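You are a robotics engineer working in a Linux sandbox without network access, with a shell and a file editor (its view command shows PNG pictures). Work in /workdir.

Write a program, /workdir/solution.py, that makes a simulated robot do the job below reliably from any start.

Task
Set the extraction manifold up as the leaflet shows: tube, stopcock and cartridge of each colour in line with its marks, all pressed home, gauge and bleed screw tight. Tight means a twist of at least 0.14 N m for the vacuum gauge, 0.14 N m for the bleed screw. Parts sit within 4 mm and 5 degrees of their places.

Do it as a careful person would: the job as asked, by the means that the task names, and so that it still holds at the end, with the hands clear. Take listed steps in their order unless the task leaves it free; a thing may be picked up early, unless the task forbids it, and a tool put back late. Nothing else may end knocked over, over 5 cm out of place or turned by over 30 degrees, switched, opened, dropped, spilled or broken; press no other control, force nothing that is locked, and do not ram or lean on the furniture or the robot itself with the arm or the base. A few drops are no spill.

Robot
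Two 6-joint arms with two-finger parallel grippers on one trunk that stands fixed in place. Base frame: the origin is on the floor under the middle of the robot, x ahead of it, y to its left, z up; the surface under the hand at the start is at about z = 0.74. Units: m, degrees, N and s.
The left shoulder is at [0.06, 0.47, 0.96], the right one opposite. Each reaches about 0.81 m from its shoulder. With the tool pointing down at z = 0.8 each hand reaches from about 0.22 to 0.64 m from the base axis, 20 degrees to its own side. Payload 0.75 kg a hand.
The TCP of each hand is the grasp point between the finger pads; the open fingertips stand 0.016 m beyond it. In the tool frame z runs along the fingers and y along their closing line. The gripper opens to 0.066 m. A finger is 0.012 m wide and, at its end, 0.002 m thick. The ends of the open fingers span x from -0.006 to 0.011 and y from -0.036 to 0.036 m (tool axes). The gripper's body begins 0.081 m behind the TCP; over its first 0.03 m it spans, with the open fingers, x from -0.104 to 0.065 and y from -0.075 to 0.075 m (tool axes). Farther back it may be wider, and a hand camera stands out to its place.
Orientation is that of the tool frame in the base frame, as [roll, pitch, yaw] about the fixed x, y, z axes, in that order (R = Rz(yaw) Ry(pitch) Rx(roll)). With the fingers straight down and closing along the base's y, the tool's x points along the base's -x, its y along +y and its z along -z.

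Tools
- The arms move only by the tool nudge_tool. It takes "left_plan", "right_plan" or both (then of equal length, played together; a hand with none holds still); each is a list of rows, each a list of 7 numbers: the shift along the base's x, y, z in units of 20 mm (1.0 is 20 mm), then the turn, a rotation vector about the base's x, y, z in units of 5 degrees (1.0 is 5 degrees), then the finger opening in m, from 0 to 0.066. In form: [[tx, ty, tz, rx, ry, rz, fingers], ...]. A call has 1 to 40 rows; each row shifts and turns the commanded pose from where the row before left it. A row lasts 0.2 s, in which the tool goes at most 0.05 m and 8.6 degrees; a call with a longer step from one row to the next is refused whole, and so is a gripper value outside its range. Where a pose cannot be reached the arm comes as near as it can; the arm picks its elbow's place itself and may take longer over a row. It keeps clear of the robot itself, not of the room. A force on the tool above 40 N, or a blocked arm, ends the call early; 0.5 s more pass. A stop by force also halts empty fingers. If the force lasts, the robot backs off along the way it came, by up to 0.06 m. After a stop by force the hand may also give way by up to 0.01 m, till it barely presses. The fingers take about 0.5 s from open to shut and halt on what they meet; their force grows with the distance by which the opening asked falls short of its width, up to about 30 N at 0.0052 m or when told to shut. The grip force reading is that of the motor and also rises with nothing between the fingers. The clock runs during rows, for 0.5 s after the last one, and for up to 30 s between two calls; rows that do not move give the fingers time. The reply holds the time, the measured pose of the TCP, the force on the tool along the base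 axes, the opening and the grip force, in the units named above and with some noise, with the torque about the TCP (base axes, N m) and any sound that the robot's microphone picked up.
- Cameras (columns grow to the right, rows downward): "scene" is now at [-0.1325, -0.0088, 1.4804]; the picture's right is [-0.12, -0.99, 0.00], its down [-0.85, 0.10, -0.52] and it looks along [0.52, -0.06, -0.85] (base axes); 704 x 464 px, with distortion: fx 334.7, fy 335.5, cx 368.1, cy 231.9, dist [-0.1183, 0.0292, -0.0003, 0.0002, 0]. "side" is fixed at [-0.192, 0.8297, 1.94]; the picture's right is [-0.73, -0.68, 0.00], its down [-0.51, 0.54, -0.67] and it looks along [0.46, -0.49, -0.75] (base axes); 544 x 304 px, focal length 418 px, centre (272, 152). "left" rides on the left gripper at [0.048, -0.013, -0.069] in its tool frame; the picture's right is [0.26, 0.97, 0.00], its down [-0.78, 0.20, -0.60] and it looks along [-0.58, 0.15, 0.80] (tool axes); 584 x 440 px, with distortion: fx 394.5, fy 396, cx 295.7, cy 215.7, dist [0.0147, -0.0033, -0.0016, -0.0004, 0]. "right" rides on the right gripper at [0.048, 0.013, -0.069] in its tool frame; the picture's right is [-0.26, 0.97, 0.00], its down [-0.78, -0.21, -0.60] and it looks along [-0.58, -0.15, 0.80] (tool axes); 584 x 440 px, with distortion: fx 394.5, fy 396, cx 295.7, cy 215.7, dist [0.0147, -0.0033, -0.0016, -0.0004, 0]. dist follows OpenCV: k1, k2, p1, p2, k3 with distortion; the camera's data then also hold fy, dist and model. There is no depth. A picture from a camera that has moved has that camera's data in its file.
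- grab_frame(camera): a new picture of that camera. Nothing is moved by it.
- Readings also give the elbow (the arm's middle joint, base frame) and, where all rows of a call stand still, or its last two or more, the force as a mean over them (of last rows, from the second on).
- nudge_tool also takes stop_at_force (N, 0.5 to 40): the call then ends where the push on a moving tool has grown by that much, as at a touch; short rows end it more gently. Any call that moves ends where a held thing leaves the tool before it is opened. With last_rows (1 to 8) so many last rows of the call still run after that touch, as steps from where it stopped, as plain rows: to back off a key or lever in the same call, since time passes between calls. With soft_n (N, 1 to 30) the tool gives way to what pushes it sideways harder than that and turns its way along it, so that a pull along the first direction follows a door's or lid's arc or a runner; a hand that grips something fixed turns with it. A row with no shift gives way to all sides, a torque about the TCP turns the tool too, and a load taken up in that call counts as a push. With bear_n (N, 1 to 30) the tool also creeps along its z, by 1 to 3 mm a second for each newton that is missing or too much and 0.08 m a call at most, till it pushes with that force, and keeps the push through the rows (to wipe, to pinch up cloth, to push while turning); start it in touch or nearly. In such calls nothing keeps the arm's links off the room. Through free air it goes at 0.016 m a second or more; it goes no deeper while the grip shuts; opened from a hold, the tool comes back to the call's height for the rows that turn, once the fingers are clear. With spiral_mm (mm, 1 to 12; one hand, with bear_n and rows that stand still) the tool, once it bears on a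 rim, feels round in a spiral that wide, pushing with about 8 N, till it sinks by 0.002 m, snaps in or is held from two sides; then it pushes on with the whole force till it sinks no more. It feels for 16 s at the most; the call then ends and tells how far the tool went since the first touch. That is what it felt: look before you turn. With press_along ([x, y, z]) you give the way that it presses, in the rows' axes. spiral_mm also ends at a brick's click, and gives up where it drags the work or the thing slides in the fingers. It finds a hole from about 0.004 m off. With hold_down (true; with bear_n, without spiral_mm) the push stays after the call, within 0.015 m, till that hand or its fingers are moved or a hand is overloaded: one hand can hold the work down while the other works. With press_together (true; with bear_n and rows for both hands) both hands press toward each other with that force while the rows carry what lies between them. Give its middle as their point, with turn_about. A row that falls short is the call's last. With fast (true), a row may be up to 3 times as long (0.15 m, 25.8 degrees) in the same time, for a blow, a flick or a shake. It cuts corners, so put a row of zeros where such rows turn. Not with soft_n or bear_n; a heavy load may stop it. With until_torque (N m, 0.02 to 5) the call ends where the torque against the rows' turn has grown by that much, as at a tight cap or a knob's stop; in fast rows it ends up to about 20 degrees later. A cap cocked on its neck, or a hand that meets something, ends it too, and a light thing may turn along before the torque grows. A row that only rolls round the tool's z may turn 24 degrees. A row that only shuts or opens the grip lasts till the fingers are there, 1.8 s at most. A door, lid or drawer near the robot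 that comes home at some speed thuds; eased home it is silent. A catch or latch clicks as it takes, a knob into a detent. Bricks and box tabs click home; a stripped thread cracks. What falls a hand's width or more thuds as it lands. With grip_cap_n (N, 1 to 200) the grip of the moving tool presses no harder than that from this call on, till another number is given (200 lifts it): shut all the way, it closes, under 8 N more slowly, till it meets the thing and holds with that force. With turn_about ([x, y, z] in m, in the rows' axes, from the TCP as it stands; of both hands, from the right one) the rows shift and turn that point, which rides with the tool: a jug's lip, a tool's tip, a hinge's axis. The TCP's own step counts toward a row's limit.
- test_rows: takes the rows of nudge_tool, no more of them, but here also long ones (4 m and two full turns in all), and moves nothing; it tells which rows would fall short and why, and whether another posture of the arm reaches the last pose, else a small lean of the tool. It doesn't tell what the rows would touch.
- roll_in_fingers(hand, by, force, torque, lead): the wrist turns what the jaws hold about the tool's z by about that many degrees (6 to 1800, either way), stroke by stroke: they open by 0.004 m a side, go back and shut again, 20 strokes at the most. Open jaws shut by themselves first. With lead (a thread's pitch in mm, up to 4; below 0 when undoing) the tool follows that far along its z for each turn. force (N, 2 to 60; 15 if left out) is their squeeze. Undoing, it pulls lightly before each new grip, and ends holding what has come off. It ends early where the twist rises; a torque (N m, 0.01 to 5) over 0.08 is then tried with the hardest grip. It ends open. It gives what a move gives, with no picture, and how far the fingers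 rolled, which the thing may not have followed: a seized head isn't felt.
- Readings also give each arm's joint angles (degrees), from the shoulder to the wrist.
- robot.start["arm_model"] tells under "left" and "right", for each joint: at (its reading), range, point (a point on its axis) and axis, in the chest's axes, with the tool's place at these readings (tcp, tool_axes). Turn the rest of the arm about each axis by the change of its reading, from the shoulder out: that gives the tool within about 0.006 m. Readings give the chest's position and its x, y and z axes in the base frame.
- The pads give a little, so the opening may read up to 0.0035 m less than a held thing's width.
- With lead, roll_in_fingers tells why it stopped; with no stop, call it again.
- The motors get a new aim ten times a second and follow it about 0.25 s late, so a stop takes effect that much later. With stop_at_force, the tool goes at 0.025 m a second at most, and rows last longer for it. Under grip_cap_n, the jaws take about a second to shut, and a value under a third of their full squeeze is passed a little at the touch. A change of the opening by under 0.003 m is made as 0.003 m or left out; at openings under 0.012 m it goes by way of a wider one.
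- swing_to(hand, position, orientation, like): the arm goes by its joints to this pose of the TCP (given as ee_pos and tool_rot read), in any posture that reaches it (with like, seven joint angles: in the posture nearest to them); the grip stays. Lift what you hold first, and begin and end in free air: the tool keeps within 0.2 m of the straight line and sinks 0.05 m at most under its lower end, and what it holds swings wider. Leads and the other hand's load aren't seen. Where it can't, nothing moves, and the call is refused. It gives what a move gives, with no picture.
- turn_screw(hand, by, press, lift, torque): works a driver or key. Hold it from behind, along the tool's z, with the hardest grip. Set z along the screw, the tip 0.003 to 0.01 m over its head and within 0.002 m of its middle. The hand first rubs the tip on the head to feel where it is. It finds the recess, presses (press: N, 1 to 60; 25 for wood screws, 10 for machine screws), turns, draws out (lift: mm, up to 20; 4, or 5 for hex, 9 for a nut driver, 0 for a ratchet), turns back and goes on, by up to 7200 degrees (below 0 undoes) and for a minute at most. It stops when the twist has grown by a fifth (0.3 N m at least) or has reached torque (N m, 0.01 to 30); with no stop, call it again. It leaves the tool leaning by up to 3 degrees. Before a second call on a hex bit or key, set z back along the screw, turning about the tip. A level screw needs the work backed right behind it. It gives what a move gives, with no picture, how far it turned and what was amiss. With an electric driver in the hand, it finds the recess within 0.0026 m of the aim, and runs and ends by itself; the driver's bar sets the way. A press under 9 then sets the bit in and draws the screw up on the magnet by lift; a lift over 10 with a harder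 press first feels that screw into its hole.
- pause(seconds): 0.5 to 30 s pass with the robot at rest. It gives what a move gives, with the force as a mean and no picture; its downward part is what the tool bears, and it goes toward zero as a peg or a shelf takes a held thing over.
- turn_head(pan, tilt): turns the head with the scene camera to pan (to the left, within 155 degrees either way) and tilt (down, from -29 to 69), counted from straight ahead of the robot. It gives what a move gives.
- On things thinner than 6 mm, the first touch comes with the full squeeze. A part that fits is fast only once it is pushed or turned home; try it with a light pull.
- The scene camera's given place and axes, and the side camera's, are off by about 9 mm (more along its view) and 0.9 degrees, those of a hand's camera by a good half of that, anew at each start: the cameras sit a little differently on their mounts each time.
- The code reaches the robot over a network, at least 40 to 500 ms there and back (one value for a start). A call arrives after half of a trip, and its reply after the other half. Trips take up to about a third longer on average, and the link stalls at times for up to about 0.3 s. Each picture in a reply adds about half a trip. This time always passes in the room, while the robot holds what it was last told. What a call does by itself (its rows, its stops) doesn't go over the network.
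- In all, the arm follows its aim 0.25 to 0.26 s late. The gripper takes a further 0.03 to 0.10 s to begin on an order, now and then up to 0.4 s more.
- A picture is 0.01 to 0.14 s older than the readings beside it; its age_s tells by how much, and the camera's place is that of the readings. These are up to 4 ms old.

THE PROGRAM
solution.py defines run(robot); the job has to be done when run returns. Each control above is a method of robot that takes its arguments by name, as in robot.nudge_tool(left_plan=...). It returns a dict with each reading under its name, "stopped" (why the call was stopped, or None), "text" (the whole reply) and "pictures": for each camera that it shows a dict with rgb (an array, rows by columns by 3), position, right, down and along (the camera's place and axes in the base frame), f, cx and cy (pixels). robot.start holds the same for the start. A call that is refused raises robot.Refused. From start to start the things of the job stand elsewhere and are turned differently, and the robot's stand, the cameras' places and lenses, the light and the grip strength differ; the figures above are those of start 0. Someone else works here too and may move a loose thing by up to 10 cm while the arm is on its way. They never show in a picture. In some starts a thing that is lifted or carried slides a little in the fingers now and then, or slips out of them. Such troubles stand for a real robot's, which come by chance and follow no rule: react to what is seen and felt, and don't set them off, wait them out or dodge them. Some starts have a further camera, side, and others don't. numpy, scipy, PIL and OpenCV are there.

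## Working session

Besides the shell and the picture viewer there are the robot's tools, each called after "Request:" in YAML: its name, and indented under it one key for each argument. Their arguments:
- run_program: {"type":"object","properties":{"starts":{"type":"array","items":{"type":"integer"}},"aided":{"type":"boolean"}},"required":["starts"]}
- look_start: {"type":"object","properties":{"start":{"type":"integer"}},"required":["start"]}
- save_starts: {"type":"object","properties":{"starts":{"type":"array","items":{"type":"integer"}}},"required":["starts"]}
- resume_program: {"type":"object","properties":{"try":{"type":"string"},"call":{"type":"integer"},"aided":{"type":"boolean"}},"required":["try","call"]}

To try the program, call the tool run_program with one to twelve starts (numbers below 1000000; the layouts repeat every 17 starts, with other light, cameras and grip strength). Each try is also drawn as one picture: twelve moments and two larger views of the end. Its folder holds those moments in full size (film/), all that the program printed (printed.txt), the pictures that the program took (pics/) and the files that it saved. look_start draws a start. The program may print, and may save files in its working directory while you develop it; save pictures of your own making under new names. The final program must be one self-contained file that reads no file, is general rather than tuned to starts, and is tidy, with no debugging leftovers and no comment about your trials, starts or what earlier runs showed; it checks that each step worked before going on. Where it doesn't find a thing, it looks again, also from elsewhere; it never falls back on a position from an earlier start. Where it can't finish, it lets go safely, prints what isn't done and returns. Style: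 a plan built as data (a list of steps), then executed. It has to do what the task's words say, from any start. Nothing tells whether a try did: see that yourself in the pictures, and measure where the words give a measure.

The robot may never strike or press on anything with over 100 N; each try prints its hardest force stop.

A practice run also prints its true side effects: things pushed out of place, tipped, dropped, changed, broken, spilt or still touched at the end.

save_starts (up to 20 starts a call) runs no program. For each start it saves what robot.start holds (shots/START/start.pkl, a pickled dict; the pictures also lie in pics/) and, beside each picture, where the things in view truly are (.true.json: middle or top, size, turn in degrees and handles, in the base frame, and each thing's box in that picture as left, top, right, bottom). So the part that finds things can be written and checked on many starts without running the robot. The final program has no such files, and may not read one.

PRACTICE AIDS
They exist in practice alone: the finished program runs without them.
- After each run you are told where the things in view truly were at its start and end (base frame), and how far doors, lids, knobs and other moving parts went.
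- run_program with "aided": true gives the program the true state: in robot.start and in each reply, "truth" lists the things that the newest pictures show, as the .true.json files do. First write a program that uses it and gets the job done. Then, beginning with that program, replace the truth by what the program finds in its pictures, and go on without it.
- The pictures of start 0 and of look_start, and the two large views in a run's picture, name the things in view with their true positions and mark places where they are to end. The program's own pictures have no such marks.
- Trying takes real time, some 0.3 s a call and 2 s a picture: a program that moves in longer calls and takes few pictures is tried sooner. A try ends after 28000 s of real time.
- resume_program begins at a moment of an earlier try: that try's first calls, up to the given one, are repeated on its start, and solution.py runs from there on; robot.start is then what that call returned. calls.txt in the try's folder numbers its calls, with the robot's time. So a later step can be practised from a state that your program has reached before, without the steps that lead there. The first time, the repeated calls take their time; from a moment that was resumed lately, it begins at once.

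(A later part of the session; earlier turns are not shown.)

Request:
run_program:
  starts: [168,169,170,172,173,174,175,176,177,178,179,180]

```text
start 168: the program ran to its end; ended at 1460 s after 777 calls; force stops 0; side effects: none; picture: runs/068_start168/film.png
truly, at the start (base frame, m): manifold tank middle [0.589, -0.06, 0.787], turned 84.0 degrees; tube carrier middle [0.326, 0.31, 0.782], turned -92.0 degrees; manifold lid middle [0.354, -0.284, 0.765], turned -93.0 degrees; red collection tube middle [0.409, 0.192, 0.781], turned -95.0 degrees; yellow collection tube middle [0.42, 0.303, 0.781], turned -95.0 degrees; green collection tube middle [0.406, 0.156, 0.781], turned -95.0 degrees; blue collection tube middle [0.416, 0.266, 0.781], turned -95.0 degrees; purple collection tube middle [0.413, 0.229, 0.781], turned -95.0 degrees; red stopcock middle [0.486, -0.346, 0.766], turned -93.0 degrees; red cartridge middle [0.554, 0.249, 0.781], turned -57.0 degrees; yellow stopcock middle [0.484, -0.383, 0.766], turned -93.0 degrees; yellow cartridge middle [0.614, 0.155, 0.781], turned -57.0 degrees; green stopcock middle [0.49, -0.272, 0.766], turned -93.0 degrees; green cartridge middle [0.574, 0.218, 0.781], turned -57.0 degrees; blue stopcock middle [0.482, -0.42, 0.766], turned -93.0 degrees; blue cartridge middle [0.534, 0.28, 0.781], turned -57.0 degrees
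truly, at the end (base frame, m): manifold tank middle [0.38, 0.004, 0.787], turned 120.0 degrees; tube carrier middle [0.379, 0.003, 0.788], turned -60.0 degrees; manifold lid middle [0.382, -0.002, 0.832], turned -60.0 degrees; red collection tube middle [0.345, 0.062, 0.787], turned -120.0 degrees; yellow collection tube middle [0.362, 0.032, 0.787], turned -135.0 degrees; green collection tube middle [0.379, 0.003, 0.787], turned -105.0 degrees; blue collection tube middle [0.396, -0.026, 0.787], turned -150.0 degrees; purple collection tube middle [0.413, -0.056, 0.787], turned -149.0 degrees; red stopcock middle [0.341, 0.06, 0.867], turned -58.0 degrees; red cartridge middle [0.345, 0.062, 0.914], turned -88.0 degrees; yellow stopcock middle [0.358, 0.03, 0.867], turned -59.0 degrees; yellow cartridge middle [0.363, 0.032, 0.914], turned -91.0 degrees; green stopcock middle [0.376, 0.001, 0.867], turned -60.0 degrees; green cartridge middle [0.38, 0.003, 0.914], turned -74.0 degrees; blue stopcock middle [0.393, -0.029, 0.867], turned -59.0 degrees; blue cartridge middle [0.397, -0.026, 0.914], turned -91.0 degrees
Done: find the things
Done: bring the tank within reach for the carrier
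Done: set the carrier into the tank
Done: bring the tank within reach for the tubes
Done: put the tubes into the carrier
Done: bring the tank within reach for the lid and its parts
Done: put the lid on
Done: screw the gauge in
Done: screw the bleed screw in
Done: press the stopcocks home
Done: press the cartridges home
Done: take the hands away

start 169: the program ran to its end; ended at 1387 s after 744 calls; force stops 0; side effects: none; picture: runs/068_start169/film.png
truly, at the start (base frame, m): manifold tank middle [0.526, 0.0, 0.787], turned -43.0 degrees; tube carrier middle [0.334, 0.295, 0.782], turned -87.0 degrees; manifold lid middle [0.318, -0.368, 0.765], turned -93.0 degrees; red collection tube middle [0.42, 0.216, 0.781], turned -87.0 degrees; yellow collection tube middle [0.414, 0.327, 0.781], turned -87.0 degrees; green collection tube middle [0.422, 0.179, 0.781], turned -87.0 degrees; blue collection tube middle [0.416, 0.29, 0.781], turned -87.0 degrees; purple collection tube middle [0.418, 0.253, 0.781], turned -87.0 degrees; red stopcock middle [0.46, -0.288, 0.766], turned -121.0 degrees; red cartridge middle [0.523, 0.279, 0.781], turned -94.0 degrees; yellow stopcock middle [0.442, -0.32, 0.766], turned -121.0 degrees; yellow cartridge middle [0.516, 0.169, 0.781], turned -94.0 degrees; green stopcock middle [0.498, -0.224, 0.766], turned -121.0 degrees; green cartridge middle [0.521, 0.242, 0.781], turned -94.0 degrees; blue stopcock middle [0.423, -0.352, 0.766], turned -121.0 degrees; blue cartridge middle [0.526, 0.316, 0.781], turned -94.0 degrees
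truly, at the end (base frame, m): manifold tank middle [0.35, 0.008, 0.787], turned -82.0 degrees; tube carrier middle [0.349, 0.008, 0.788], turned -82.0 degrees; manifold lid middle [0.351, 0.002, 0.832], turned -82.0 degrees; red collection tube middle [0.339, 0.075, 0.787], turned -127.0 degrees; yellow collection tube middle [0.345, 0.041, 0.787], turned -144.0 degrees; green collection tube middle [0.349, 0.007, 0.787], turned -127.0 degrees; blue collection tube middle [0.354, -0.026, 0.787], turned -127.0 degrees; purple collection tube middle [0.359, -0.059, 0.787], turned -112.0 degrees; red stopcock middle [0.336, 0.074, 0.867], turned -82.0 degrees; red cartridge middle [0.341, 0.074, 0.915], turned -142.0 degrees; yellow stopcock middle [0.341, 0.041, 0.867], turned -82.0 degrees; yellow cartridge middle [0.346, 0.041, 0.914], turned -112.0 degrees; green stopcock middle [0.346, 0.007, 0.867], turned -83.0 degrees; green cartridge middle [0.35, 0.007, 0.914], turned -82.0 degrees; blue stopcock middle [0.35, -0.027, 0.867], turned -82.0 degrees; blue cartridge middle [0.355, -0.027, 0.914], turned -111.0 degrees
Done: find the things
Done: bring the tank within reach for the carrier
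Done: set the carrier into the tank
Done: bring the tank within reach for the tubes
Done: put the tubes into the carrier
Done: bring the tank within reach for the lid and its parts
Done: put the lid on
Done: screw the gauge in
Done: screw the bleed screw in
Done: press the stopcocks home
Done: press the cartridges home
Done: take the hands away

start 170: the program ran to its end; ended at 1400 s after 736 calls; force stops 0; side effects: none; picture: runs/068_start170/film.png
truly, at the start (base frame, m): manifold tank middle [0.427, -0.066, 0.787], turned -105.0 degrees; tube carrier middle [0.434, 0.249, 0.782], turned -80.0 degrees; manifold lid middle [0.406, -0.397, 0.765], turned -91.0 degrees; red collection tube middle [0.574, 0.169, 0.781], turned -76.0 degrees; yellow collection tube middle [0.547, 0.277, 0.781], turned -76.0 degrees; green collection tube middle [0.582, 0.133, 0.781], turned -76.0 degrees; blue collection tube middle [0.556, 0.241, 0.781], turned -76.0 degrees; purple collection tube middle [0.565, 0.205, 0.781], turned -76.0 degrees; red stopcock middle [0.56, -0.278, 0.766], turned -90.0 degrees; red cartridge middle [0.666, 0.256, 0.781], turned -86.0 degrees; yellow stopcock middle [0.56, -0.315, 0.766], turned -90.0 degrees; yellow cartridge middle [0.673, 0.146, 0.781], turned -86.0 degrees; green stopcock middle [0.56, -0.204, 0.766], turned -90.0 degrees; green cartridge middle [0.668, 0.219, 0.781], turned -86.0 degrees; blue stopcock middle [0.561, -0.352, 0.766], turned -90.0 degrees; blue cartridge middle [0.664, 0.293, 0.781], turned -86.0 degrees
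truly, at the end (base frame, m): manifold tank middle [0.368, -0.035, 0.787], turned -95.0 degrees; tube carrier middle [0.368, -0.036, 0.788], turned -95.0 degrees; manifold lid middle [0.366, -0.042, 0.832], turned -95.0 degrees; red collection tube middle [0.375, 0.031, 0.787], turned -65.0 degrees; yellow collection tube middle [0.372, -0.003, 0.787], turned -158.0 degrees; green collection tube middle [0.368, -0.037, 0.787], turned -124.0 degrees; blue collection tube middle [0.365, -0.07, 0.787], turned -119.0 degrees; purple collection tube middle [0.362, -0.104, 0.787], turned -123.0 degrees; red stopcock middle [0.367, 0.033, 0.867], turned -95.0 degrees; red cartridge middle [0.372, 0.032, 0.914], turned -124.0 degrees; yellow stopcock middle [0.365, -0.001, 0.867], turned -96.0 degrees; yellow cartridge middle [0.369, -0.002, 0.914], turned -108.0 degrees; green stopcock middle [0.362, -0.035, 0.867], turned -95.0 degrees; green cartridge middle [0.367, -0.036, 0.914], turned -155.0 degrees; blue stopcock middle [0.359, -0.069, 0.867], turned -95.0 degrees; blue cartridge middle [0.364, -0.069, 0.914], turned -124.0 degrees
Done: find the things
Done: bring the tank within reach for the carrier
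Done: set the carrier into the tank
Done: bring the tank within reach for the tubes
Done: put the tubes into the carrier
Done: bring the tank within reach for the lid and its parts
Done: put the lid on
Done: screw the gauge in
Done: screw the bleed screw in
Done: press the stopcocks home
Done: press the cartridges home
Done: take the hands away

start 172: the program ran to its end; ended at 1659 s after 728 calls; force stops 0; side effects: none; picture: runs/068_start172/film.png
truly, at the start (base frame, m): manifold tank middle [0.387, -0.079, 0.787], turned -160.0 degrees; tube carrier middle [0.265, 0.291, 0.782], turned -86.0 degrees; manifold lid middle [0.296, -0.337, 0.765], turned -88.0 degrees; red collection tube middle [0.42, 0.253, 0.781], turned -63.0 degrees; yellow collection tube middle [0.37, 0.352, 0.781], turned -63.0 degrees; green collection tube middle [0.436, 0.22, 0.781], turned -63.0 degrees; blue collection tube middle [0.386, 0.319, 0.781], turned -63.0 degrees; purple collection tube middle [0.403, 0.286, 0.781], turned -63.0 degrees; red stopcock middle [0.41, -0.357, 0.766], turned -96.0 degrees; red cartridge middle [0.515, 0.328, 0.781], turned -87.0 degrees; yellow stopcock middle [0.405, -0.394, 0.766], turned -96.0 degrees; yellow cartridge middle [0.521, 0.217, 0.781], turned -87.0 degrees; green stopcock middle [0.418, -0.284, 0.766], turned -96.0 degrees; green cartridge middle [0.517, 0.291, 0.781], turned -87.0 degrees; blue stopcock middle [0.401, -0.431, 0.766], turned -96.0 degrees; blue cartridge middle [0.513, 0.365, 0.781], turned -87.0 degrees
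truly, at the end (base frame, m): manifold tank middle [0.292, -0.031, 0.787], turned -92.0 degrees; tube carrier middle [0.293, -0.032, 0.788], turned -92.0 degrees; manifold lid middle [0.291, -0.037, 0.832], turned -92.0 degrees; red collection tube middle [0.295, 0.036, 0.787], turned -120.0 degrees; yellow collection tube middle [0.295, 0.002, 0.787], turned -137.0 degrees; green collection tube middle [0.294, -0.033, 0.787], turned -120.0 degrees; blue collection tube middle [0.292, -0.066, 0.787], turned -108.0 degrees; purple collection tube middle [0.292, -0.101, 0.787], turned -92.0 degrees; red stopcock middle [0.288, 0.037, 0.867], turned -90.0 degrees; red cartridge middle [0.293, 0.036, 0.914], turned -152.0 degrees; yellow stopcock middle [0.287, 0.003, 0.867], turned -92.0 degrees; yellow cartridge middle [0.292, 0.003, 0.914], turned -121.0 degrees; green stopcock middle [0.286, -0.031, 0.867], turned -91.0 degrees; green cartridge middle [0.291, -0.031, 0.914], turned -91.0 degrees; blue stopcock middle [0.285, -0.065, 0.867], turned -91.0 degrees; blue cartridge middle [0.29, -0.065, 0.914], turned -106.0 degrees
Done: find the things
Done: bring the tank within reach for the carrier
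Done: set the carrier into the tank
Done: bring the tank within reach for the tubes
Done: put the tubes into the carrier
Done: bring the tank within reach for the lid and its parts
Done: put the lid on
Done: screw the gauge in
Done: screw the bleed screw in
Done: press the stopcocks home
Done: press the cartridges home
Done: take the hands away

start 173: the program ran to its end; ended at 1496 s after 783 calls; force stops 0; side effects: none; picture: runs/068_start173/film.png
truly, at the start (base frame, m): manifold tank middle [0.423, 0.066, 0.787], turned 169.0 degrees; tube carrier middle [0.314, 0.318, 0.782], turned -91.0 degrees; manifold lid middle [0.345, -0.202, 0.765], turned 80.0 degrees; red collection tube middle [0.409, 0.211, 0.781], turned -92.0 degrees; yellow collection tube middle [0.414, 0.322, 0.781], turned -92.0 degrees; green collection tube middle [0.408, 0.174, 0.781], turned -92.0 degrees; blue collection tube middle [0.412, 0.285, 0.781], turned -92.0 degrees; purple collection tube middle [0.411, 0.248, 0.781], turned -92.0 degrees; red stopcock middle [0.473, -0.22, 0.766], turned -88.0 degrees; red cartridge middle [0.547, 0.323, 0.781], turned -102.0 degrees; yellow stopcock middle [0.475, -0.257, 0.766], turned -88.0 degrees; yellow cartridge middle [0.524, 0.214, 0.781], turned -102.0 degrees; green stopcock middle [0.471, -0.146, 0.766], turned -88.0 degrees; green cartridge middle [0.539, 0.287, 0.781], turned -102.0 degrees; blue stopcock middle [0.476, -0.294, 0.766], turned -88.0 degrees; blue cartridge middle [0.555, 0.359, 0.781], turned -102.0 degrees
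truly, at the end (base frame, m): manifold tank middle [0.33, -0.046, 0.787], turned 88.0 degrees; tube carrier middle [0.328, -0.046, 0.788], turned -92.0 degrees; manifold lid middle [0.329, -0.053, 0.832], turned -92.0 degrees; red collection tube middle [0.331, 0.022, 0.787], turned -155.0 degrees; yellow collection tube middle [0.329, -0.012, 0.787], turned -164.0 degrees; green collection tube middle [0.328, -0.046, 0.787], turned -138.0 degrees; blue collection tube middle [0.327, -0.081, 0.787], turned 178.0 degrees; purple collection tube middle [0.326, -0.115, 0.787], turned 105.0 degrees; red stopcock middle [0.327, 0.021, 0.867], turned -93.0 degrees; red cartridge middle [0.332, 0.02, 0.914], turned -152.0 degrees; yellow stopcock middle [0.326, -0.013, 0.867], turned -93.0 degrees; yellow cartridge middle [0.331, -0.014, 0.914], turned -137.0 degrees; green stopcock middle [0.325, -0.047, 0.867], turned -93.0 degrees; green cartridge middle [0.329, -0.047, 0.914], turned 163.0 degrees; blue stopcock middle [0.323, -0.081, 0.867], turned -92.0 degrees; blue cartridge middle [0.328, -0.081, 0.914], turned -122.0 degrees
Done: find the things
Done: bring the tank within reach for the carrier
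Done: set the carrier into the tank
Done: bring the tank within reach for the tubes
Done: put the tubes into the carrier
Done: bring the tank within reach for the lid and its parts
Trying again: the lid has slipped out of the fingers
Done: put the lid on
Done: screw the gauge in
Done: screw the bleed screw in
Done: press the stopcocks home
Done: press the cartridges home
Done: take the hands away

start 174: the program ran to its end; ended at 973 s after 353 calls; force stops 0; side effects: wj tank lid is still touched; picture: runs/068_start174/film.png
truly, at the start (base frame, m): manifold tank middle [0.464, -0.133, 0.787], turned -93.0 degrees; tube carrier middle [0.326, 0.245, 0.782], turned -97.0 degrees; manifold lid middle [0.302, -0.445, 0.765], turned -96.0 degrees; red collection tube middle [0.435, 0.142, 0.781], turned -85.0 degrees; yellow collection tube middle [0.424, 0.253, 0.781], turned -85.0 degrees; green collection tube middle [0.438, 0.105, 0.781], turned -85.0 degrees; blue collection tube middle [0.428, 0.216, 0.781], turned -85.0 degrees; purple collection tube middle [0.431, 0.179, 0.781], turned -85.0 degrees; red stopcock middle [0.434, -0.413, 0.766], turned -95.0 degrees; red cartridge middle [0.532, 0.189, 0.781], turned -105.0 degrees; yellow stopcock middle [0.431, -0.45, 0.766], turned -95.0 degrees; yellow cartridge middle [0.503, 0.082, 0.781], turned -105.0 degrees; green stopcock middle [0.44, -0.339, 0.766], turned -95.0 degrees; green cartridge middle [0.523, 0.154, 0.781], turned -105.0 degrees; blue stopcock middle [0.428, -0.487, 0.766], turned -95.0 degrees; blue cartridge middle [0.542, 0.225, 0.781], turned -105.0 degrees
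truly, at the end (base frame, m): manifold tank middle [0.277, -0.056, 0.787], turned -93.0 degrees; tube carrier middle [0.276, -0.055, 0.788], turned -93.0 degrees; manifold lid middle [0.2, -0.404, 0.75], turned -90.0 degrees; red collection tube middle [0.28, 0.013, 0.787], turned -137.0 degrees; yellow collection tube middle [0.278, -0.02, 0.787], turned -156.0 degrees; green collection tube middle [0.276, -0.055, 0.788], turned -121.0 degrees; blue collection tube middle [0.274, -0.088, 0.787], turned -122.0 degrees; purple collection tube middle [0.272, -0.122, 0.787], turned -121.0 degrees; red stopcock middle [0.434, -0.413, 0.766], turned -95.0 degrees; red cartridge middle [0.532, 0.189, 0.781], turned -105.0 degrees; yellow stopcock middle [0.431, -0.45, 0.766], turned -95.0 degrees; yellow cartridge middle [0.503, 0.082, 0.781], turned -105.0 degrees; green stopcock middle [0.44, -0.339, 0.766], turned -95.0 degrees; green cartridge middle [0.523, 0.154, 0.781], turned -105.0 degrees; blue stopcock middle [0.428, -0.487, 0.766], turned -95.0 degrees; blue cartridge middle [0.542, 0.225, 0.781], turned -105.0 degrees
Done: find the things
Done: bring the tank within reach for the carrier
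Done: set the carrier into the tank
Done: bring the tank within reach for the tubes
Done: put the tubes into the carrier
Done: bring the tank within reach for the lid and its parts
Trying again: the lid has slipped out of the fingers
Giving up: the lid is nowhere on the bench. Not done: put the lid on; screw the gauge in; screw the bleed screw in; press the stopcocks home; press the cartridges home

start 175: the program ran to its end; ended at 1512 s after 730 calls; force stops 0; side effects: none; picture: runs/068_start175/film.png
truly, at the start (base frame, m): manifold tank middle [0.524, -0.037, 0.787], turned 7.0 degrees; tube carrier middle [0.383, 0.399, 0.782], turned 87.0 degrees; manifold lid middle [0.374, -0.279, 0.765], turned -89.0 degrees; red collection tube middle [0.486, 0.253, 0.781], turned -82.0 degrees; yellow collection tube middle [0.47, 0.363, 0.781], turned -82.0 degrees; green collection tube middle [0.491, 0.216, 0.781], turned -82.0 degrees; blue collection tube middle [0.475, 0.326, 0.781], turned -82.0 degrees; purple collection tube middle [0.48, 0.289, 0.781], turned -82.0 degrees; red stopcock middle [0.516, -0.275, 0.766], turned -96.0 degrees; red cartridge middle [0.658, 0.359, 0.781], turned -89.0 degrees; yellow stopcock middle [0.512, -0.312, 0.766], turned -96.0 degrees; yellow cartridge middle [0.66, 0.248, 0.781], turned -89.0 degrees; green stopcock middle [0.524, -0.201, 0.766], turned -96.0 degrees; green cartridge middle [0.659, 0.322, 0.781], turned -89.0 degrees; blue stopcock middle [0.508, -0.348, 0.766], turned -96.0 degrees; blue cartridge middle [0.658, 0.396, 0.781], turned -89.0 degrees
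truly, at the end (base frame, m): manifold tank middle [0.379, 0.02, 0.787], turned 95.0 degrees; tube carrier middle [0.381, 0.018, 0.788], turned -85.0 degrees; manifold lid middle [0.379, 0.013, 0.832], turned -84.0 degrees; red collection tube middle [0.374, 0.086, 0.787], turned -147.0 degrees; yellow collection tube middle [0.378, 0.052, 0.787], turned -148.0 degrees; green collection tube middle [0.381, 0.018, 0.787], turned -154.0 degrees; blue collection tube middle [0.384, -0.016, 0.787], turned 158.0 degrees; purple collection tube middle [0.387, -0.05, 0.787], turned -174.0 degrees; red stopcock middle [0.368, 0.086, 0.867], turned -88.0 degrees; red cartridge middle [0.372, 0.086, 0.914], turned -130.0 degrees; yellow stopcock middle [0.371, 0.052, 0.867], turned -81.0 degrees; yellow cartridge middle [0.376, 0.052, 0.914], turned -130.0 degrees; green stopcock middle [0.374, 0.018, 0.867], turned -85.0 degrees; green cartridge middle [0.379, 0.018, 0.914], turned -175.0 degrees; blue stopcock middle [0.378, -0.016, 0.867], turned -85.0 degrees; blue cartridge middle [0.382, -0.015, 0.914], turned -100.0 degrees
Done: find the things
Done: bring the tank within reach for the carrier
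Done: set the carrier into the tank
Done: bring the tank within reach for the tubes
Done: put the tubes into the carrier
Done: bring the tank within reach for the lid and its parts
Done: put the lid on
Done: screw the gauge in
Done: screw the bleed screw in
Done: press the stopcocks home
Done: press the cartridges home
Done: take the hands away

start 176: the program ran to its end; ended at 1503 s after 765 calls; force stops 0; side effects: none; picture: runs/068_start176/film.png
truly, at the start (base frame, m): manifold tank middle [0.491, -0.054, 0.787], turned -105.0 degrees; tube carrier middle [0.298, 0.302, 0.782], turned -95.0 degrees; manifold lid middle [0.283, -0.06, 0.765], turned 95.0 degrees; red collection tube middle [0.399, 0.226, 0.781], turned -101.0 degrees; yellow collection tube middle [0.419, 0.335, 0.781], turned -101.0 degrees; green collection tube middle [0.392, 0.189, 0.781], turned -101.0 degrees; blue collection tube middle [0.412, 0.298, 0.781], turned -101.0 degrees; purple collection tube middle [0.406, 0.262, 0.781], turned -101.0 degrees; red stopcock middle [0.391, -0.343, 0.766], turned -87.0 degrees; red cartridge middle [0.521, 0.257, 0.781], turned -68.0 degrees; yellow stopcock middle [0.393, -0.38, 0.766], turned -87.0 degrees; yellow cartridge middle [0.563, 0.155, 0.781], turned -68.0 degrees; green stopcock middle [0.387, -0.269, 0.766], turned -87.0 degrees; green cartridge middle [0.535, 0.223, 0.781], turned -68.0 degrees; blue stopcock middle [0.395, -0.417, 0.766], turned -87.0 degrees; blue cartridge middle [0.507, 0.292, 0.781], turned -68.0 degrees
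truly, at the end (base frame, m): manifold tank middle [0.378, -0.021, 0.787], turned -81.0 degrees; tube carrier middle [0.377, -0.021, 0.788], turned -81.0 degrees; manifold lid middle [0.38, -0.027, 0.832], turned -81.0 degrees; red collection tube middle [0.367, 0.046, 0.787], turned -144.0 degrees; yellow collection tube middle [0.372, 0.012, 0.787], turned -152.0 degrees; green collection tube middle [0.377, -0.021, 0.787], turned -171.0 degrees; blue collection tube middle [0.383, -0.054, 0.787], turned 172.0 degrees; purple collection tube middle [0.389, -0.088, 0.787], turned 171.0 degrees; red stopcock middle [0.364, 0.045, 0.867], turned -81.0 degrees; red cartridge middle [0.369, 0.045, 0.914], turned -96.0 degrees; yellow stopcock middle [0.369, 0.011, 0.867], turned -81.0 degrees; yellow cartridge middle [0.374, 0.012, 0.914], turned -81.0 degrees; green stopcock middle [0.375, -0.022, 0.867], turned -81.0 degrees; green cartridge middle [0.379, -0.021, 0.914], turned -66.0 degrees; blue stopcock middle [0.38, -0.056, 0.867], turned -80.0 degrees; blue cartridge middle [0.385, -0.055, 0.914], turned -81.0 degrees
Done: find the things
Done: bring the tank within reach for the carrier
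Done: set the carrier into the tank
Done: bring the tank within reach for the tubes
Done: put the tubes into the carrier
Done: bring the tank within reach for the lid and its parts
Done: put the lid on
Done: screw the gauge in
Done: screw the bleed screw in
Done: press the stopcocks home
Done: press the cartridges home
Done: take the hands away

start 177: the program ran to its end; ended at 1611 s after 777 calls; force stops 0; side effects: none; picture: runs/068_start177/film.png
truly, at the start (base frame, m): manifold tank middle [0.515, -0.019, 0.787], turned -50.0 degrees; tube carrier middle [0.38, 0.275, 0.782], turned 88.0 degrees; manifold lid middle [0.403, -0.314, 0.765], turned -91.0 degrees; red collection tube middle [0.505, 0.198, 0.781], turned -88.0 degrees; yellow collection tube middle [0.501, 0.309, 0.781], turned -88.0 degrees; green collection tube middle [0.507, 0.161, 0.781], turned -88.0 degrees; blue collection tube middle [0.502, 0.272, 0.781], turned -88.0 degrees; purple collection tube middle [0.504, 0.235, 0.781], turned -88.0 degrees; red stopcock middle [0.499, -0.349, 0.766], turned -103.0 degrees; red cartridge middle [0.61, 0.294, 0.781], turned -65.0 degrees; yellow stopcock middle [0.491, -0.386, 0.766], turned -103.0 degrees; yellow cartridge middle [0.656, 0.193, 0.781], turned -65.0 degrees; green stopcock middle [0.515, -0.277, 0.766], turned -103.0 degrees; green cartridge middle [0.625, 0.26, 0.781], turned -65.0 degrees; blue stopcock middle [0.483, -0.422, 0.766], turned -103.0 degrees; blue cartridge middle [0.594, 0.328, 0.781], turned -65.0 degrees
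truly, at the end (base frame, m): manifold tank middle [0.401, 0.009, 0.787], turned -79.0 degrees; tube carrier middle [0.401, 0.009, 0.788], turned -79.0 degrees; manifold lid middle [0.402, 0.002, 0.832], turned -79.0 degrees; red collection tube middle [0.389, 0.075, 0.787], turned -140.0 degrees; yellow collection tube middle [0.395, 0.042, 0.787], turned -142.0 degrees; green collection tube middle [0.402, 0.009, 0.787], turned -124.0 degrees; blue collection tube middle [0.407, -0.025, 0.787], turned -169.0 degrees; purple collection tube middle [0.414, -0.059, 0.787], turned -153.0 degrees; red stopcock middle [0.384, 0.074, 0.867], turned -78.0 degrees; red cartridge middle [0.389, 0.074, 0.914], turned -94.0 degrees; yellow stopcock middle [0.391, 0.041, 0.867], turned -81.0 degrees; yellow cartridge middle [0.395, 0.041, 0.914], turned -94.0 degrees; green stopcock middle [0.397, 0.007, 0.867], turned -79.0 degrees; green cartridge middle [0.402, 0.008, 0.914], turned -64.0 degrees; blue stopcock middle [0.403, -0.026, 0.867], turned -80.0 degrees; blue cartridge middle [0.408, -0.026, 0.914], turned -95.0 degrees
Done: find the things
Done: bring the tank within reach for the carrier
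Done: set the carrier into the tank
Done: bring the tank within reach for the tubes
Done: put the tubes into the carrier
Done: bring the tank within reach for the lid and its parts
Done: put the lid on
Done: screw the gauge in
Done: screw the bleed screw in
Done: press the stopcocks home
Done: press the cartridges home
Done: take the hands away

start 178: the program ran to its end; ended at 1955 s after 806 calls; force stops 0; side effects: none; picture: runs/068_start178/film.png
truly, at the start (base frame, m): manifold tank middle [0.579, -0.027, 0.787], turned -70.0 degrees; tube carrier middle [0.392, 0.092, 0.782], turned 76.0 degrees; manifold lid middle [0.398, -0.257, 0.765], turned -93.0 degrees; red collection tube middle [0.533, 0.259, 0.781], turned -79.0 degrees; yellow collection tube middle [0.512, 0.368, 0.781], turned -79.0 degrees; green collection tube middle [0.54, 0.223, 0.781], turned -79.0 degrees; blue collection tube middle [0.519, 0.332, 0.781], turned -79.0 degrees; purple collection tube middle [0.526, 0.295, 0.781], turned -79.0 degrees; red stopcock middle [0.491, -0.336, 0.766], turned -89.0 degrees; red cartridge middle [0.634, 0.292, 0.781], turned -80.0 degrees; yellow stopcock middle [0.491, -0.373, 0.766], turned -89.0 degrees; yellow cartridge middle [0.654, 0.183, 0.781], turned -80.0 degrees; green stopcock middle [0.49, -0.262, 0.766], turned -89.0 degrees; green cartridge middle [0.64, 0.255, 0.781], turned -80.0 degrees; blue stopcock middle [0.492, -0.41, 0.766], turned -89.0 degrees; blue cartridge middle [0.627, 0.328, 0.781], turned -80.0 degrees
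truly, at the end (base frame, m): manifold tank middle [0.364, -0.068, 0.787], turned -84.0 degrees; tube carrier middle [0.364, -0.069, 0.788], turned 96.0 degrees; manifold lid middle [0.362, -0.063, 0.832], turned 96.0 degrees; red collection tube middle [0.372, -0.137, 0.787], turned -38.0 degrees; yellow collection tube middle [0.368, -0.103, 0.787], turned -55.0 degrees; green collection tube middle [0.365, -0.069, 0.787], turned -55.0 degrees; blue collection tube middle [0.361, -0.035, 0.787], turned -72.0 degrees; purple collection tube middle [0.358, -0.001, 0.787], turned -145.0 degrees; red stopcock middle [0.374, -0.136, 0.867], turned 98.0 degrees; red cartridge middle [0.37, -0.136, 0.914], turned -71.0 degrees; yellow stopcock middle [0.371, -0.102, 0.867], turned 97.0 degrees; yellow cartridge middle [0.367, -0.102, 0.914], turned -145.0 degrees; green stopcock middle [0.368, -0.068, 0.867], turned 97.0 degrees; green cartridge middle [0.363, -0.069, 0.914], turned -114.0 degrees; blue stopcock middle [0.364, -0.034, 0.867], turned 97.0 degrees; blue cartridge middle [0.36, -0.035, 0.914], turned -114.0 degrees
Done: find the things
Done: bring the tank within reach for the carrier
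Done: set the carrier into the tank
Done: bring the tank within reach for the tubes
Done: put the tubes into the carrier
Done: bring the tank within reach for the lid and its parts
Done: put the lid on
Done: screw the gauge in
Done: screw the bleed screw in
Done: press the stopcocks home
Done: press the cartridges home
Done: take the hands away

start 179: the program ran to its end; ended at 1377 s after 738 calls; force stops 0; side effects: none; picture: runs/068_start179/film.png
truly, at the start (base frame, m): manifold tank middle [0.428, -0.029, 0.787], turned -113.0 degrees; tube carrier middle [0.254, 0.256, 0.782], turned -90.0 degrees; manifold lid middle [0.245, -0.306, 0.765], turned -93.0 degrees; red collection tube middle [0.333, 0.25, 0.781], turned -96.0 degrees; yellow collection tube middle [0.345, 0.361, 0.781], turned -96.0 degrees; green collection tube middle [0.329, 0.214, 0.781], turned -96.0 degrees; blue collection tube middle [0.341, 0.324, 0.781], turned -96.0 degrees; purple collection tube middle [0.337, 0.287, 0.781], turned -96.0 degrees; red stopcock middle [0.353, -0.287, 0.766], turned -88.0 degrees; red cartridge middle [0.432, 0.294, 0.781], turned -100.0 degrees; yellow stopcock middle [0.354, -0.324, 0.766], turned -88.0 degrees; yellow cartridge middle [0.413, 0.185, 0.781], turned -100.0 degrees; green stopcock middle [0.35, -0.213, 0.766], turned -88.0 degrees; green cartridge middle [0.425, 0.257, 0.781], turned -100.0 degrees; blue stopcock middle [0.355, -0.361, 0.766], turned -88.0 degrees; blue cartridge middle [0.438, 0.33, 0.781], turned -100.0 degrees
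truly, at the end (base frame, m): manifold tank middle [0.355, -0.019, 0.787], turned -68.0 degrees; tube carrier middle [0.355, -0.018, 0.788], turned -69.0 degrees; manifold lid middle [0.357, -0.025, 0.832], turned -68.0 degrees; green collection tube middle [0.355, -0.019, 0.787], turned -114.0 degrees; red stopcock middle [0.325, 0.042, 0.867], turned -68.0 degrees; red cartridge middle [0.33, 0.044, 0.914], turned -128.0 degrees; yellow stopcock middle [0.338, 0.011, 0.867], turned -68.0 degrees; yellow cartridge middle [0.342, 0.012, 0.914], turned -113.0 degrees; green stopcock middle [0.35, -0.021, 0.867], turned -68.0 degrees; green cartridge middle [0.355, -0.019, 0.914], turned -68.0 degrees; blue stopcock middle [0.363, -0.052, 0.867], turned -68.0 degrees; blue cartridge middle [0.367, -0.051, 0.914], turned -98.0 degrees; purple stopcock middle [0.375, -0.084, 0.867], turned -67.0 degrees; purple cartridge middle [0.38, -0.082, 0.914], turned -53.0 degrees; vacuum gauge middle [0.311, 0.089, 0.867], turned -59.0 degrees; bleed screw middle [0.397, -0.127, 0.864], turned 1.0 degrees
Done: find the things
Done: bring the tank within reach for the carrier
Done: set the carrier into the tank
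Done: bring the tank within reach for the tubes
Done: put the tubes into the carrier
Done: bring the tank within reach for the lid and its parts
Done: put the lid on
Done: screw the gauge in
Done: screw the bleed screw in
Done: press the stopcocks home
Done: press the cartridges home
Done: take the hands away

start 180: the program ran to its end; ended at 1481 s after 768 calls; force stops 0; side effects: none; picture: runs/068_start180/film.png
truly, at the start (base frame, m): manifold tank middle [0.459, -0.129, 0.787], turned 168.0 degrees; tube carrier middle [0.275, 0.111, 0.782], turned 76.0 degrees; manifold lid middle [0.288, -0.394, 0.765], turned -83.0 degrees; red collection tube middle [0.376, 0.154, 0.781], turned -91.0 degrees; yellow collection tube middle [0.378, 0.265, 0.781], turned -91.0 degrees; green collection tube middle [0.376, 0.117, 0.781], turned -91.0 degrees; blue collection tube middle [0.377, 0.228, 0.781], turned -91.0 degrees; purple collection tube middle [0.377, 0.191, 0.781], turned -91.0 degrees; red stopcock middle [0.394, -0.314, 0.766], turned -87.0 degrees; red cartridge middle [0.534, 0.247, 0.781], turned -75.0 degrees; yellow stopcock middle [0.396, -0.351, 0.766], turned -87.0 degrees; yellow cartridge middle [0.563, 0.14, 0.781], turned -75.0 degrees; green stopcock middle [0.39, -0.24, 0.766], turned -87.0 degrees; green cartridge middle [0.544, 0.211, 0.781], turned -75.0 degrees; blue stopcock middle [0.397, -0.388, 0.766], turned -87.0 degrees; blue cartridge middle [0.524, 0.283, 0.781], turned -75.0 degrees
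truly, at the end (base frame, m): manifold tank middle [0.276, -0.051, 0.787], turned -92.0 degrees; tube carrier middle [0.278, -0.052, 0.788], turned 88.0 degrees; manifold lid middle [0.276, -0.044, 0.832], turned 88.0 degrees; red collection tube middle [0.275, -0.121, 0.787], turned -107.0 degrees; yellow collection tube middle [0.277, -0.087, 0.787], turned -137.0 degrees; green collection tube middle [0.278, -0.053, 0.787], turned -137.0 degrees; blue collection tube middle [0.28, -0.018, 0.787], turned -137.0 degrees; purple collection tube middle [0.281, 0.015, 0.787], turned -137.0 degrees; red stopcock middle [0.277, -0.118, 0.867], turned 87.0 degrees; red cartridge middle [0.273, -0.118, 0.914], turned -77.0 degrees; yellow stopcock middle [0.279, -0.084, 0.867], turned 89.0 degrees; yellow cartridge middle [0.274, -0.084, 0.914], turned -77.0 degrees; green stopcock middle [0.28, -0.05, 0.867], turned 88.0 degrees; green cartridge middle [0.275, -0.05, 0.914], turned -107.0 degrees; blue stopcock middle [0.281, -0.016, 0.867], turned 88.0 degrees; blue cartridge middle [0.277, -0.016, 0.914], turned -108.0 degrees
Done: find the things
Done: bring the tank within reach for the carrier
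Done: set the carrier into the tank
Done: bring the tank within reach for the tubes
Done: put the tubes into the carrier
Done: bring the tank within reach for the lid and its parts
Done: put the lid on
Done: screw the gauge in
Done: screw the bleed screw in
Done: press the stopcocks home
Done: press the cartridges home
Done: take the hands away
```

```bash
cd /workdir/dev; cmp final068.py ../solution.py && echo same; cat /workdir/runs/068_start174/printed.txt; ls /workdir/runs/068_start174/pics | tail -50 | tr '\n' ' '; tail -70 /workdir/runs/068_start174/calls.txt | cut -c1-170
```

```text
same
Done: find the things
Done: bring the tank within reach for the carrier
Done: set the carrier into the tank
Done: bring the tank within reach for the tubes
Done: put the tubes into the carrier
Done: bring the tank within reach for the lid and its parts
Trying again: the lid has slipped out of the fingers
Giving up: the lid is nowhere on the bench. Not done: put the lid on; screw the gauge in; screw the bleed screw in; press the stopcocks home; press the cartridges home
351_left.json 351_left.png 354_left.json 354_left.png 356_left.json 356_left.png 358_left.json 358_left.png 360_left.json 360_left.png 362_left.json 362_left.png 364_left.json 364_left.png 367_left.json 367_left.png 369_left.json 369_left.png 371_left.json 371_left.png 373_left.json 373_left.png 375_left.json 375_left.png 377_left.json 377_left.png 379_left.json 379_left.png 382_left.json 382_left.png 384_left.json 384_left.png 386_left.json 386_left.png 388_left.json 388_left.png 390_left.json 390_left.png 392_left.json 392_left.png 394_left.json 394_left.png 397_left.json 397_left.png 399_left.json 399_left.png 401_left.json 401_left.png 403_left.json 403_left.png 284 720.5 s nudge_tool
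285 720.9 s grab_frame
286 727.8 s nudge_tool
287 728.1 s grab_frame
288 735.6 s nudge_tool
289 736.0 s grab_frame
290 742.9 s nudge_tool
291 743.2 s grab_frame
292 750.6 s nudge_tool
293 750.9 s grab_frame
294 757.8 s nudge_tool
295 758.1 s grab_frame
296 763.7 s nudge_tool
297 771.8 s nudge_tool
298 772.1 s grab_frame
299 779.0 s nudge_tool
300 779.4 s grab_frame
301 785.5 s nudge_tool
302 785.9 s grab_frame
303 792.9 s nudge_tool
304 793.3 s grab_frame
305 799.9 s nudge_tool
306 800.4 s grab_frame
307 807.4 s nudge_tool
308 807.7 s grab_frame
309 814.9 s nudge_tool
310 815.2 s grab_frame
311 822.0 s nudge_tool
312 822.4 s grab_frame
313 828.6 s nudge_tool
314 829.0 s grab_frame
315 835.8 s nudge_tool
316 836.2 s grab_frame
317 842.7 s nudge_tool
318 843.0 s grab_frame
319 849.9 s nudge_tool
320 850.2 s grab_frame
321 856.9 s nudge_tool
322 857.3 s grab_frame
323 864.3 s nudge_tool
324 864.6 s grab_frame
325 871.7 s nudge_tool
326 872.1 s grab_frame
327 879.0 s nudge_tool
328 879.4 s grab_frame
329 886.2 s nudge_tool
330 886.5 s grab_frame
331 893.3 s nudge_tool
332 893.6 s grab_frame
333 900.5 s nudge_tool
334 900.9 s grab_frame
335 907.6 s nudge_tool
336 908.0 s grab_frame
337 914.8 s nudge_tool
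338 915.1 s grab_frame
339 921.9 s nudge_tool
340 922.3 s grab_frame
341 930.1 s nudge_tool
342 930.4 s grab_frame
343 937.2 s nudge_tool
344 937.5 s grab_frame
345 944.9 s nudge_tool
346 945.2 s grab_frame
347 952.0 s nudge_tool
348 952.3 s grab_frame
349 959.5 s nudge_tool
350 959.9 s grab_frame
351 966.8 s nudge_tool
352 967.2 s grab_frame
353 972.4 s nudge_tool
```

View /workdir/runs/068_start174/film.png

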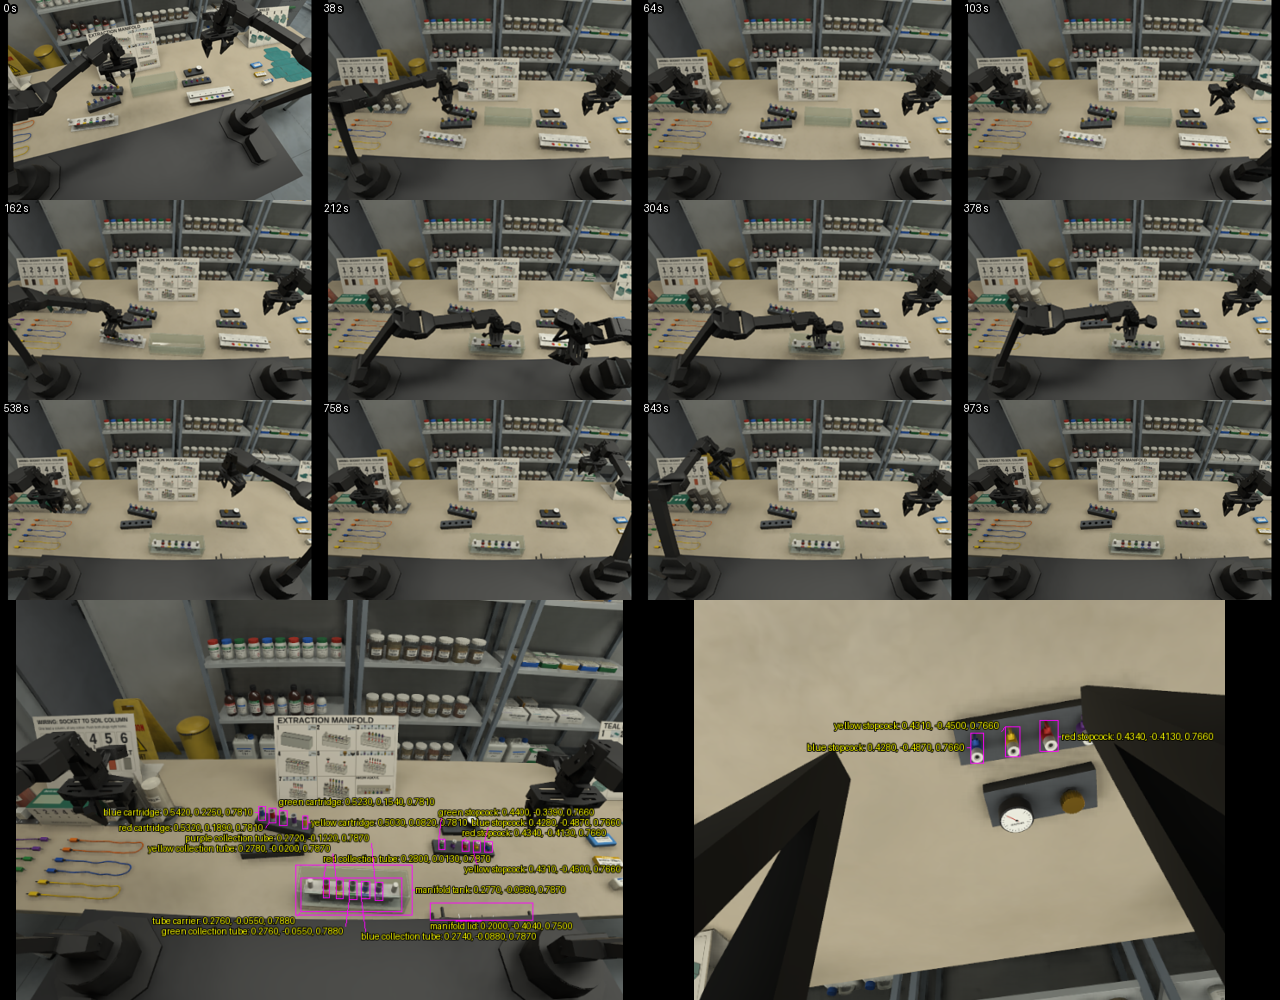

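```bash
cd /workdir/dev; sed -n 225,262p /workdir/runs/068_start174/calls.txt | cut -c1-120 | tr '\n' ';'; echo; ls /workdir/runs/068_start174/pics | grep png | sed -n 95,150p | tr '\n' ' '; ls /workdir/runs/068_start174; cat pm.py; sed -n 170,300p p7_hand.py
```

```text
225 492.7 s nudge_tool;226 493.1 s grab_frame;227 500.0 s nudge_tool;228 500.4 s grab_frame;229 508.6 s nudge_tool;230 508.9 s grab_frame;231 516.1 s nudge_tool;232 516.5 s grab_frame;233 522.8 s nudge_tool;234 523.2 s grab_frame;235 530.2 s nudge_tool;236 530.5 s grab_frame;237 538.4 s nudge_tool;238 538.8 s grab_frame;239 545.7 s nudge_tool;240 546.1 s grab_frame;241 552.8 s nudge_tool;242 553.2 s grab_frame;243 560.1 s nudge_tool;244 560.4 s grab_frame;245 570.1 s nudge_tool;246 572.1 s nudge_tool;247 572.5 s grab_frame;248 579.5 s nudge_tool;249 579.9 s grab_frame;250 587.5 s nudge_tool;251 587.8 s grab_frame;252 594.8 s nudge_tool;253 595.2 s grab_frame;254 605.0 s nudge_tool;255 605.3 s grab_frame;256 612.2 s nudge_tool;257 612.5 s grab_frame;258 619.2 s nudge_tool;259 619.6 s grab_frame;260 626.6 s nudge_tool;261 627.0 s grab_frame;262 634.5 s nudge_tool;
267_right.png 270_right.png 272_right.png 274_right.png 276_right.png 279_right.png 281_right.png 283_right.png 285_right.png 289_right.png 291_right.png 293_right.png 295_right.png 298_right.png 300_right.png 302_right.png 304_right.png 306_right.png 309_right.png 311_right.png 313_right.png 315_right.png 317_right.png 321_left.png 323_left.png 325_left.png 327_left.png 331_right.png 333_right.png 335_right.png 337_right.png 339_right.png 342_right.png 345_left.png 347_left.png 349_left.png 351_left.png 354_left.png 356_left.png 358_left.png 360_left.png 362_left.png 364_left.png 367_left.png 369_left.png 371_left.png 373_left.png 375_left.png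 377_left.png 379_left.png 382_left.png 384_left.png 386_left.png 388_left.png 390_left.png 392_left.png calls.txt
film
film.png
pics
printed.txt
solution.py
import sys,glob
from PIL import Image,ImageDraw
run=sorted(glob.glob('/workdir/runs/%s*'%sys.argv[1]))[-1]; cols=int(sys.argv[2]); sc=float(sys.argv[3])
lo,hi=int(sys.argv[4]),int(sys.argv[5]); st=int(sys.argv[6]) if len(sys.argv)>6 else 1
fs=[f for f in sorted(glob.glob(run+'/pics/*.png')) if lo<=int(f.split('/')[-1].split('_')[0])<=hi][::st]
ims=[]
for f in fs:
    im=Image.open(f).convert('RGB'); im=im.rotate(180) if 'scene' not in f and 'side' not in f else im
    im=im.resize((int(584*sc),int(440*sc)),Image.LANCZOS); ImageDraw.Draw(im).text((4,4),f.split('/')[-1],fill='yellow'); ims.append(im)
w,h=ims[0].size; M=Image.new('RGB',(w*cols,h*((len(ims)+cols-1)//cols)))
for i,im in enumerate(ims): M.paste(im,((i%cols)*w,(i//cols)*h))
M.save('/tmp/a.png'); print(len(ims),M.size)

        fits = [fit_at(taken, HELD)]
        if fits[0].weakest < 0.4:
            fits = [max(fits[0], fit_at(grip, HELD), key=lambda fit: fit.support + fit.weakest), fit_at(taken, SLID)]
        if max(fit.weakest for fit in fits) < 0.22:
            fits += [fit_at(taken @ planar(0, 0, angle), HELD) for angle in spins]
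        if max(fit.weakest for fit in fits) < 0.33:
            swung = [fit_at(pose(PAD, spin(1, np.radians(angle))) @ pose(-PAD) @ taken, SLID) for angle in SWINGS]
            fits += [fit for fit in swung if fit.weakest > 0.45]
        fit = likeliest(fits)
        if fit.support > 0.35:
            was, pads = grip, apply(inverse(taken), PAD)  #D
            grip = inverse(self.tool) @ fit.frame
            if np.linalg.norm((apply(grip, pads) - apply(was, pads))) > 2.5 * MM or np.linalg.norm(turn_vector((inverse(was) @ grip)[:3, :3])) > 0.07: log('SLIDE', _who(), fmt(inverse(was @ pose(pads)) @ grip @ pose(pads)), 's%.2f' % fit.support)  #D
            self.load = Load(model, grip, taken if fit is fits[0] else grip, spins)
        return fit.support > 0.35

    def stance(self, picture, thing, part, slack):
        """How a part stands to its seat on a thing; None if it is not seen there."""
        seat = thing.frame @ thing.seat(part)
        with thing.lacking(part):
            fit = likeliest([Fit(picture, Model(part_solids(part)), self.scene(None), seat @ planar(0, 0, angle), slack,
                                 searches=(24, 10, 6, 4)) for angle in (0, *SPINS.get(part.kind, ()))])
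        log('CHECK', thing.name, part.kind, fmt(inverse(seat) @ fit.frame), 's%.2f' % fit.support)  #D
        return inverse(seat) @ fit.frame if fit.support > (0.55 if part.kind == "tube" else 0.35) else None

    def view(self, place, heading, tilt, distance):
        """A pose from which the place shows just beyond the gap between the fingertips."""
        ray = unit(np.array([20, 0, 16]) * MM - self.mount[:3, 3])
        return self.within_reach(tool_pose(place, heading, tilt) @ pose(-self.mount[:3, 3] - distance * ray))

    # Moving

    def within_reach(self, target):
        """The target, drawn toward the shoulder, set more upright and rolled back as far as need be."""
        for _ in range(120):
            excess = self.linkage.excess(self.linkage.joints(target))
            if self.stretch(target) > STRETCH:
                target = pose(unit((self.linkage.shoulder - target[:3, 3]) * (1, 1, 0)) * 5 * MM) @ target
            elif excess[3:].any():
                swing = np.cross(UP, target[:3, 2]) if excess[3:5].any() else UP * np.sign(excess[5])
                target = pose(target[:3, 3], turn(0.03 * unit(swing)) @ target[:3, :3])
            else:
                break
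        return target

    def strain(self, target):
        """What it costs the arm to be at the target; infinite if it cannot, or if the hand would meet the robot."""
        joints, stretch = self.linkage.joints(target), self.stretch(target)
        if stretch > STRETCH + 0.01 or self.linkage.excess(joints).any():
            return np.inf
        if target[0, 3] < 0.4:
            points = apply(target, hand_points(0.03))
            on_base = (points[:, 0] < BASE_FRONT) & (points[:, 2] < BASE_TOP)
            if on_base.any() or np.linalg.norm(points[:, :2] - self.linkage.shoulder[:2], axis=1).min() < PEDESTAL:
                return np.inf
        return stretch_cost(stretch) + 0.03 * joints[5] ** 2 + 0.3 * ramp(np.degrees(joints[4]), 28, 10) ** 2

    def clearance(self, tools, points):
        """How near the points, given in the tool's axes, come to the bench or to a thing on it, up to 45 mm."""
        return self.bench.gaps(np.vstack([apply(tool, points) for tool in tools]), 45 * MM).min()

    @property
    def points(self):
        """Points all over the hand and its load, which may hang a little lower than it should."""
        if not self.load:
            return hand_points(self.opening)
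        carried = np.vstack([self.load.model.edges(UP)[0][::4], self.load.model.corners - UP * 4 * MM])
        return np.vstack([hand_points(self.opening), apply(self.load.grip, carried)])

    def vantage(self, hover, place):
        """The camera looks forward past the fingertips, so it sees a place below from some way back, and with
        the tool not too flat. Returns such a pose, and one over the hover pose that it can go straight on to."""
        points, backward = self.points, apply(planar(0, 0, heading_of(hover)), (-1, 0, 0))
        steeper = pose(rotation=spin(1, max(np.arcsin(-hover[:3, 2] @ backward) - np.radians(32), 0)))
        for height in np.arange(0, 0.09, 0.01):
            over = lift(height) @ hover
            for back in np.arange(0.01, 0.13, 0.01):
                view = pose(back * backward) @ over @ steeper
                x, _, z = apply(inverse(view), place) - self.mount[:3, 3]
                if -x > 0.42 * z:
                    break
            if self.clearance(self.linkage.between(over, view, 10 * MM), points) > 8 * MM:
                break
        return self.within_reach(view), self.within_reach(over)

    def travel(self, target, within=4 * MM):
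        """Goes to the target, rising as far as it takes to pass over everything on the way."""
        start, points = self.tool, self.points
        lowest = max(start[2, 3], target[2, 3])
        for height in np.arange(lowest, max(BENCH + 0.4, lowest + MM), 0.015):
            ends = [self.within_reach(lift(height - end[2, 3]) @ end) for end in (start, target)]
            route = [self.within_reach(tool) for tool in self.linkage.route(*ends)]
            if self.clearance(route, points) > 18 * MM:
                break
        self.go(*route, target, within=within, step=40 * MM)

    @property
    def parking(self):
        x, y, _ = self.linkage.shoulder
        return tool_pose((x + 0.24, y, BENCH + 0.29), 0)

    @property
    def parked(self):
        return self.miss(self.parking) < 30 * MM

    def park(self):
        if not self.parked:
            self.travel(self.parking, within=25 * MM)
```

```bash
cd /workdir/dev; cat endv.py; python endv.py 068
```

```text
# end scene of each try of a run, cropped round the manifold
import sys,glob,re,cv2,numpy as np
out=[]
for d in sorted(glob.glob('/workdir/runs/%s_*'%sys.argv[1])):
    im=cv2.imread(sorted(glob.glob(d+'/film/*'))[-1])
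    hsv=cv2.cvtColor(im,cv2.COLOR_BGR2HSV); m=(hsv[...,1]>110)&(hsv[...,2]>70); m[:185]=0; m[350:]=0; m[:,:200]=0; m[:,450:]=0
    ys,xs=np.nonzero(m); cx,cy=int(np.median(xs)),int(np.median(ys))
    c=cv2.resize(im[cy-55:cy+60,cx-85:cx+85],None,fx=2.4,fy=2.4,interpolation=cv2.INTER_CUBIC)
    cv2.putText(c,d.split('start')[-1],(4,18),0,.6,(0,0,255),2); out.append(c)
while len(out)%3: out.append(out[0]*0)
cv2.imwrite('/tmp/a.png',np.vstack([np.hstack(out[i:i+3]) for i in range(0,len(out),3)]))
```

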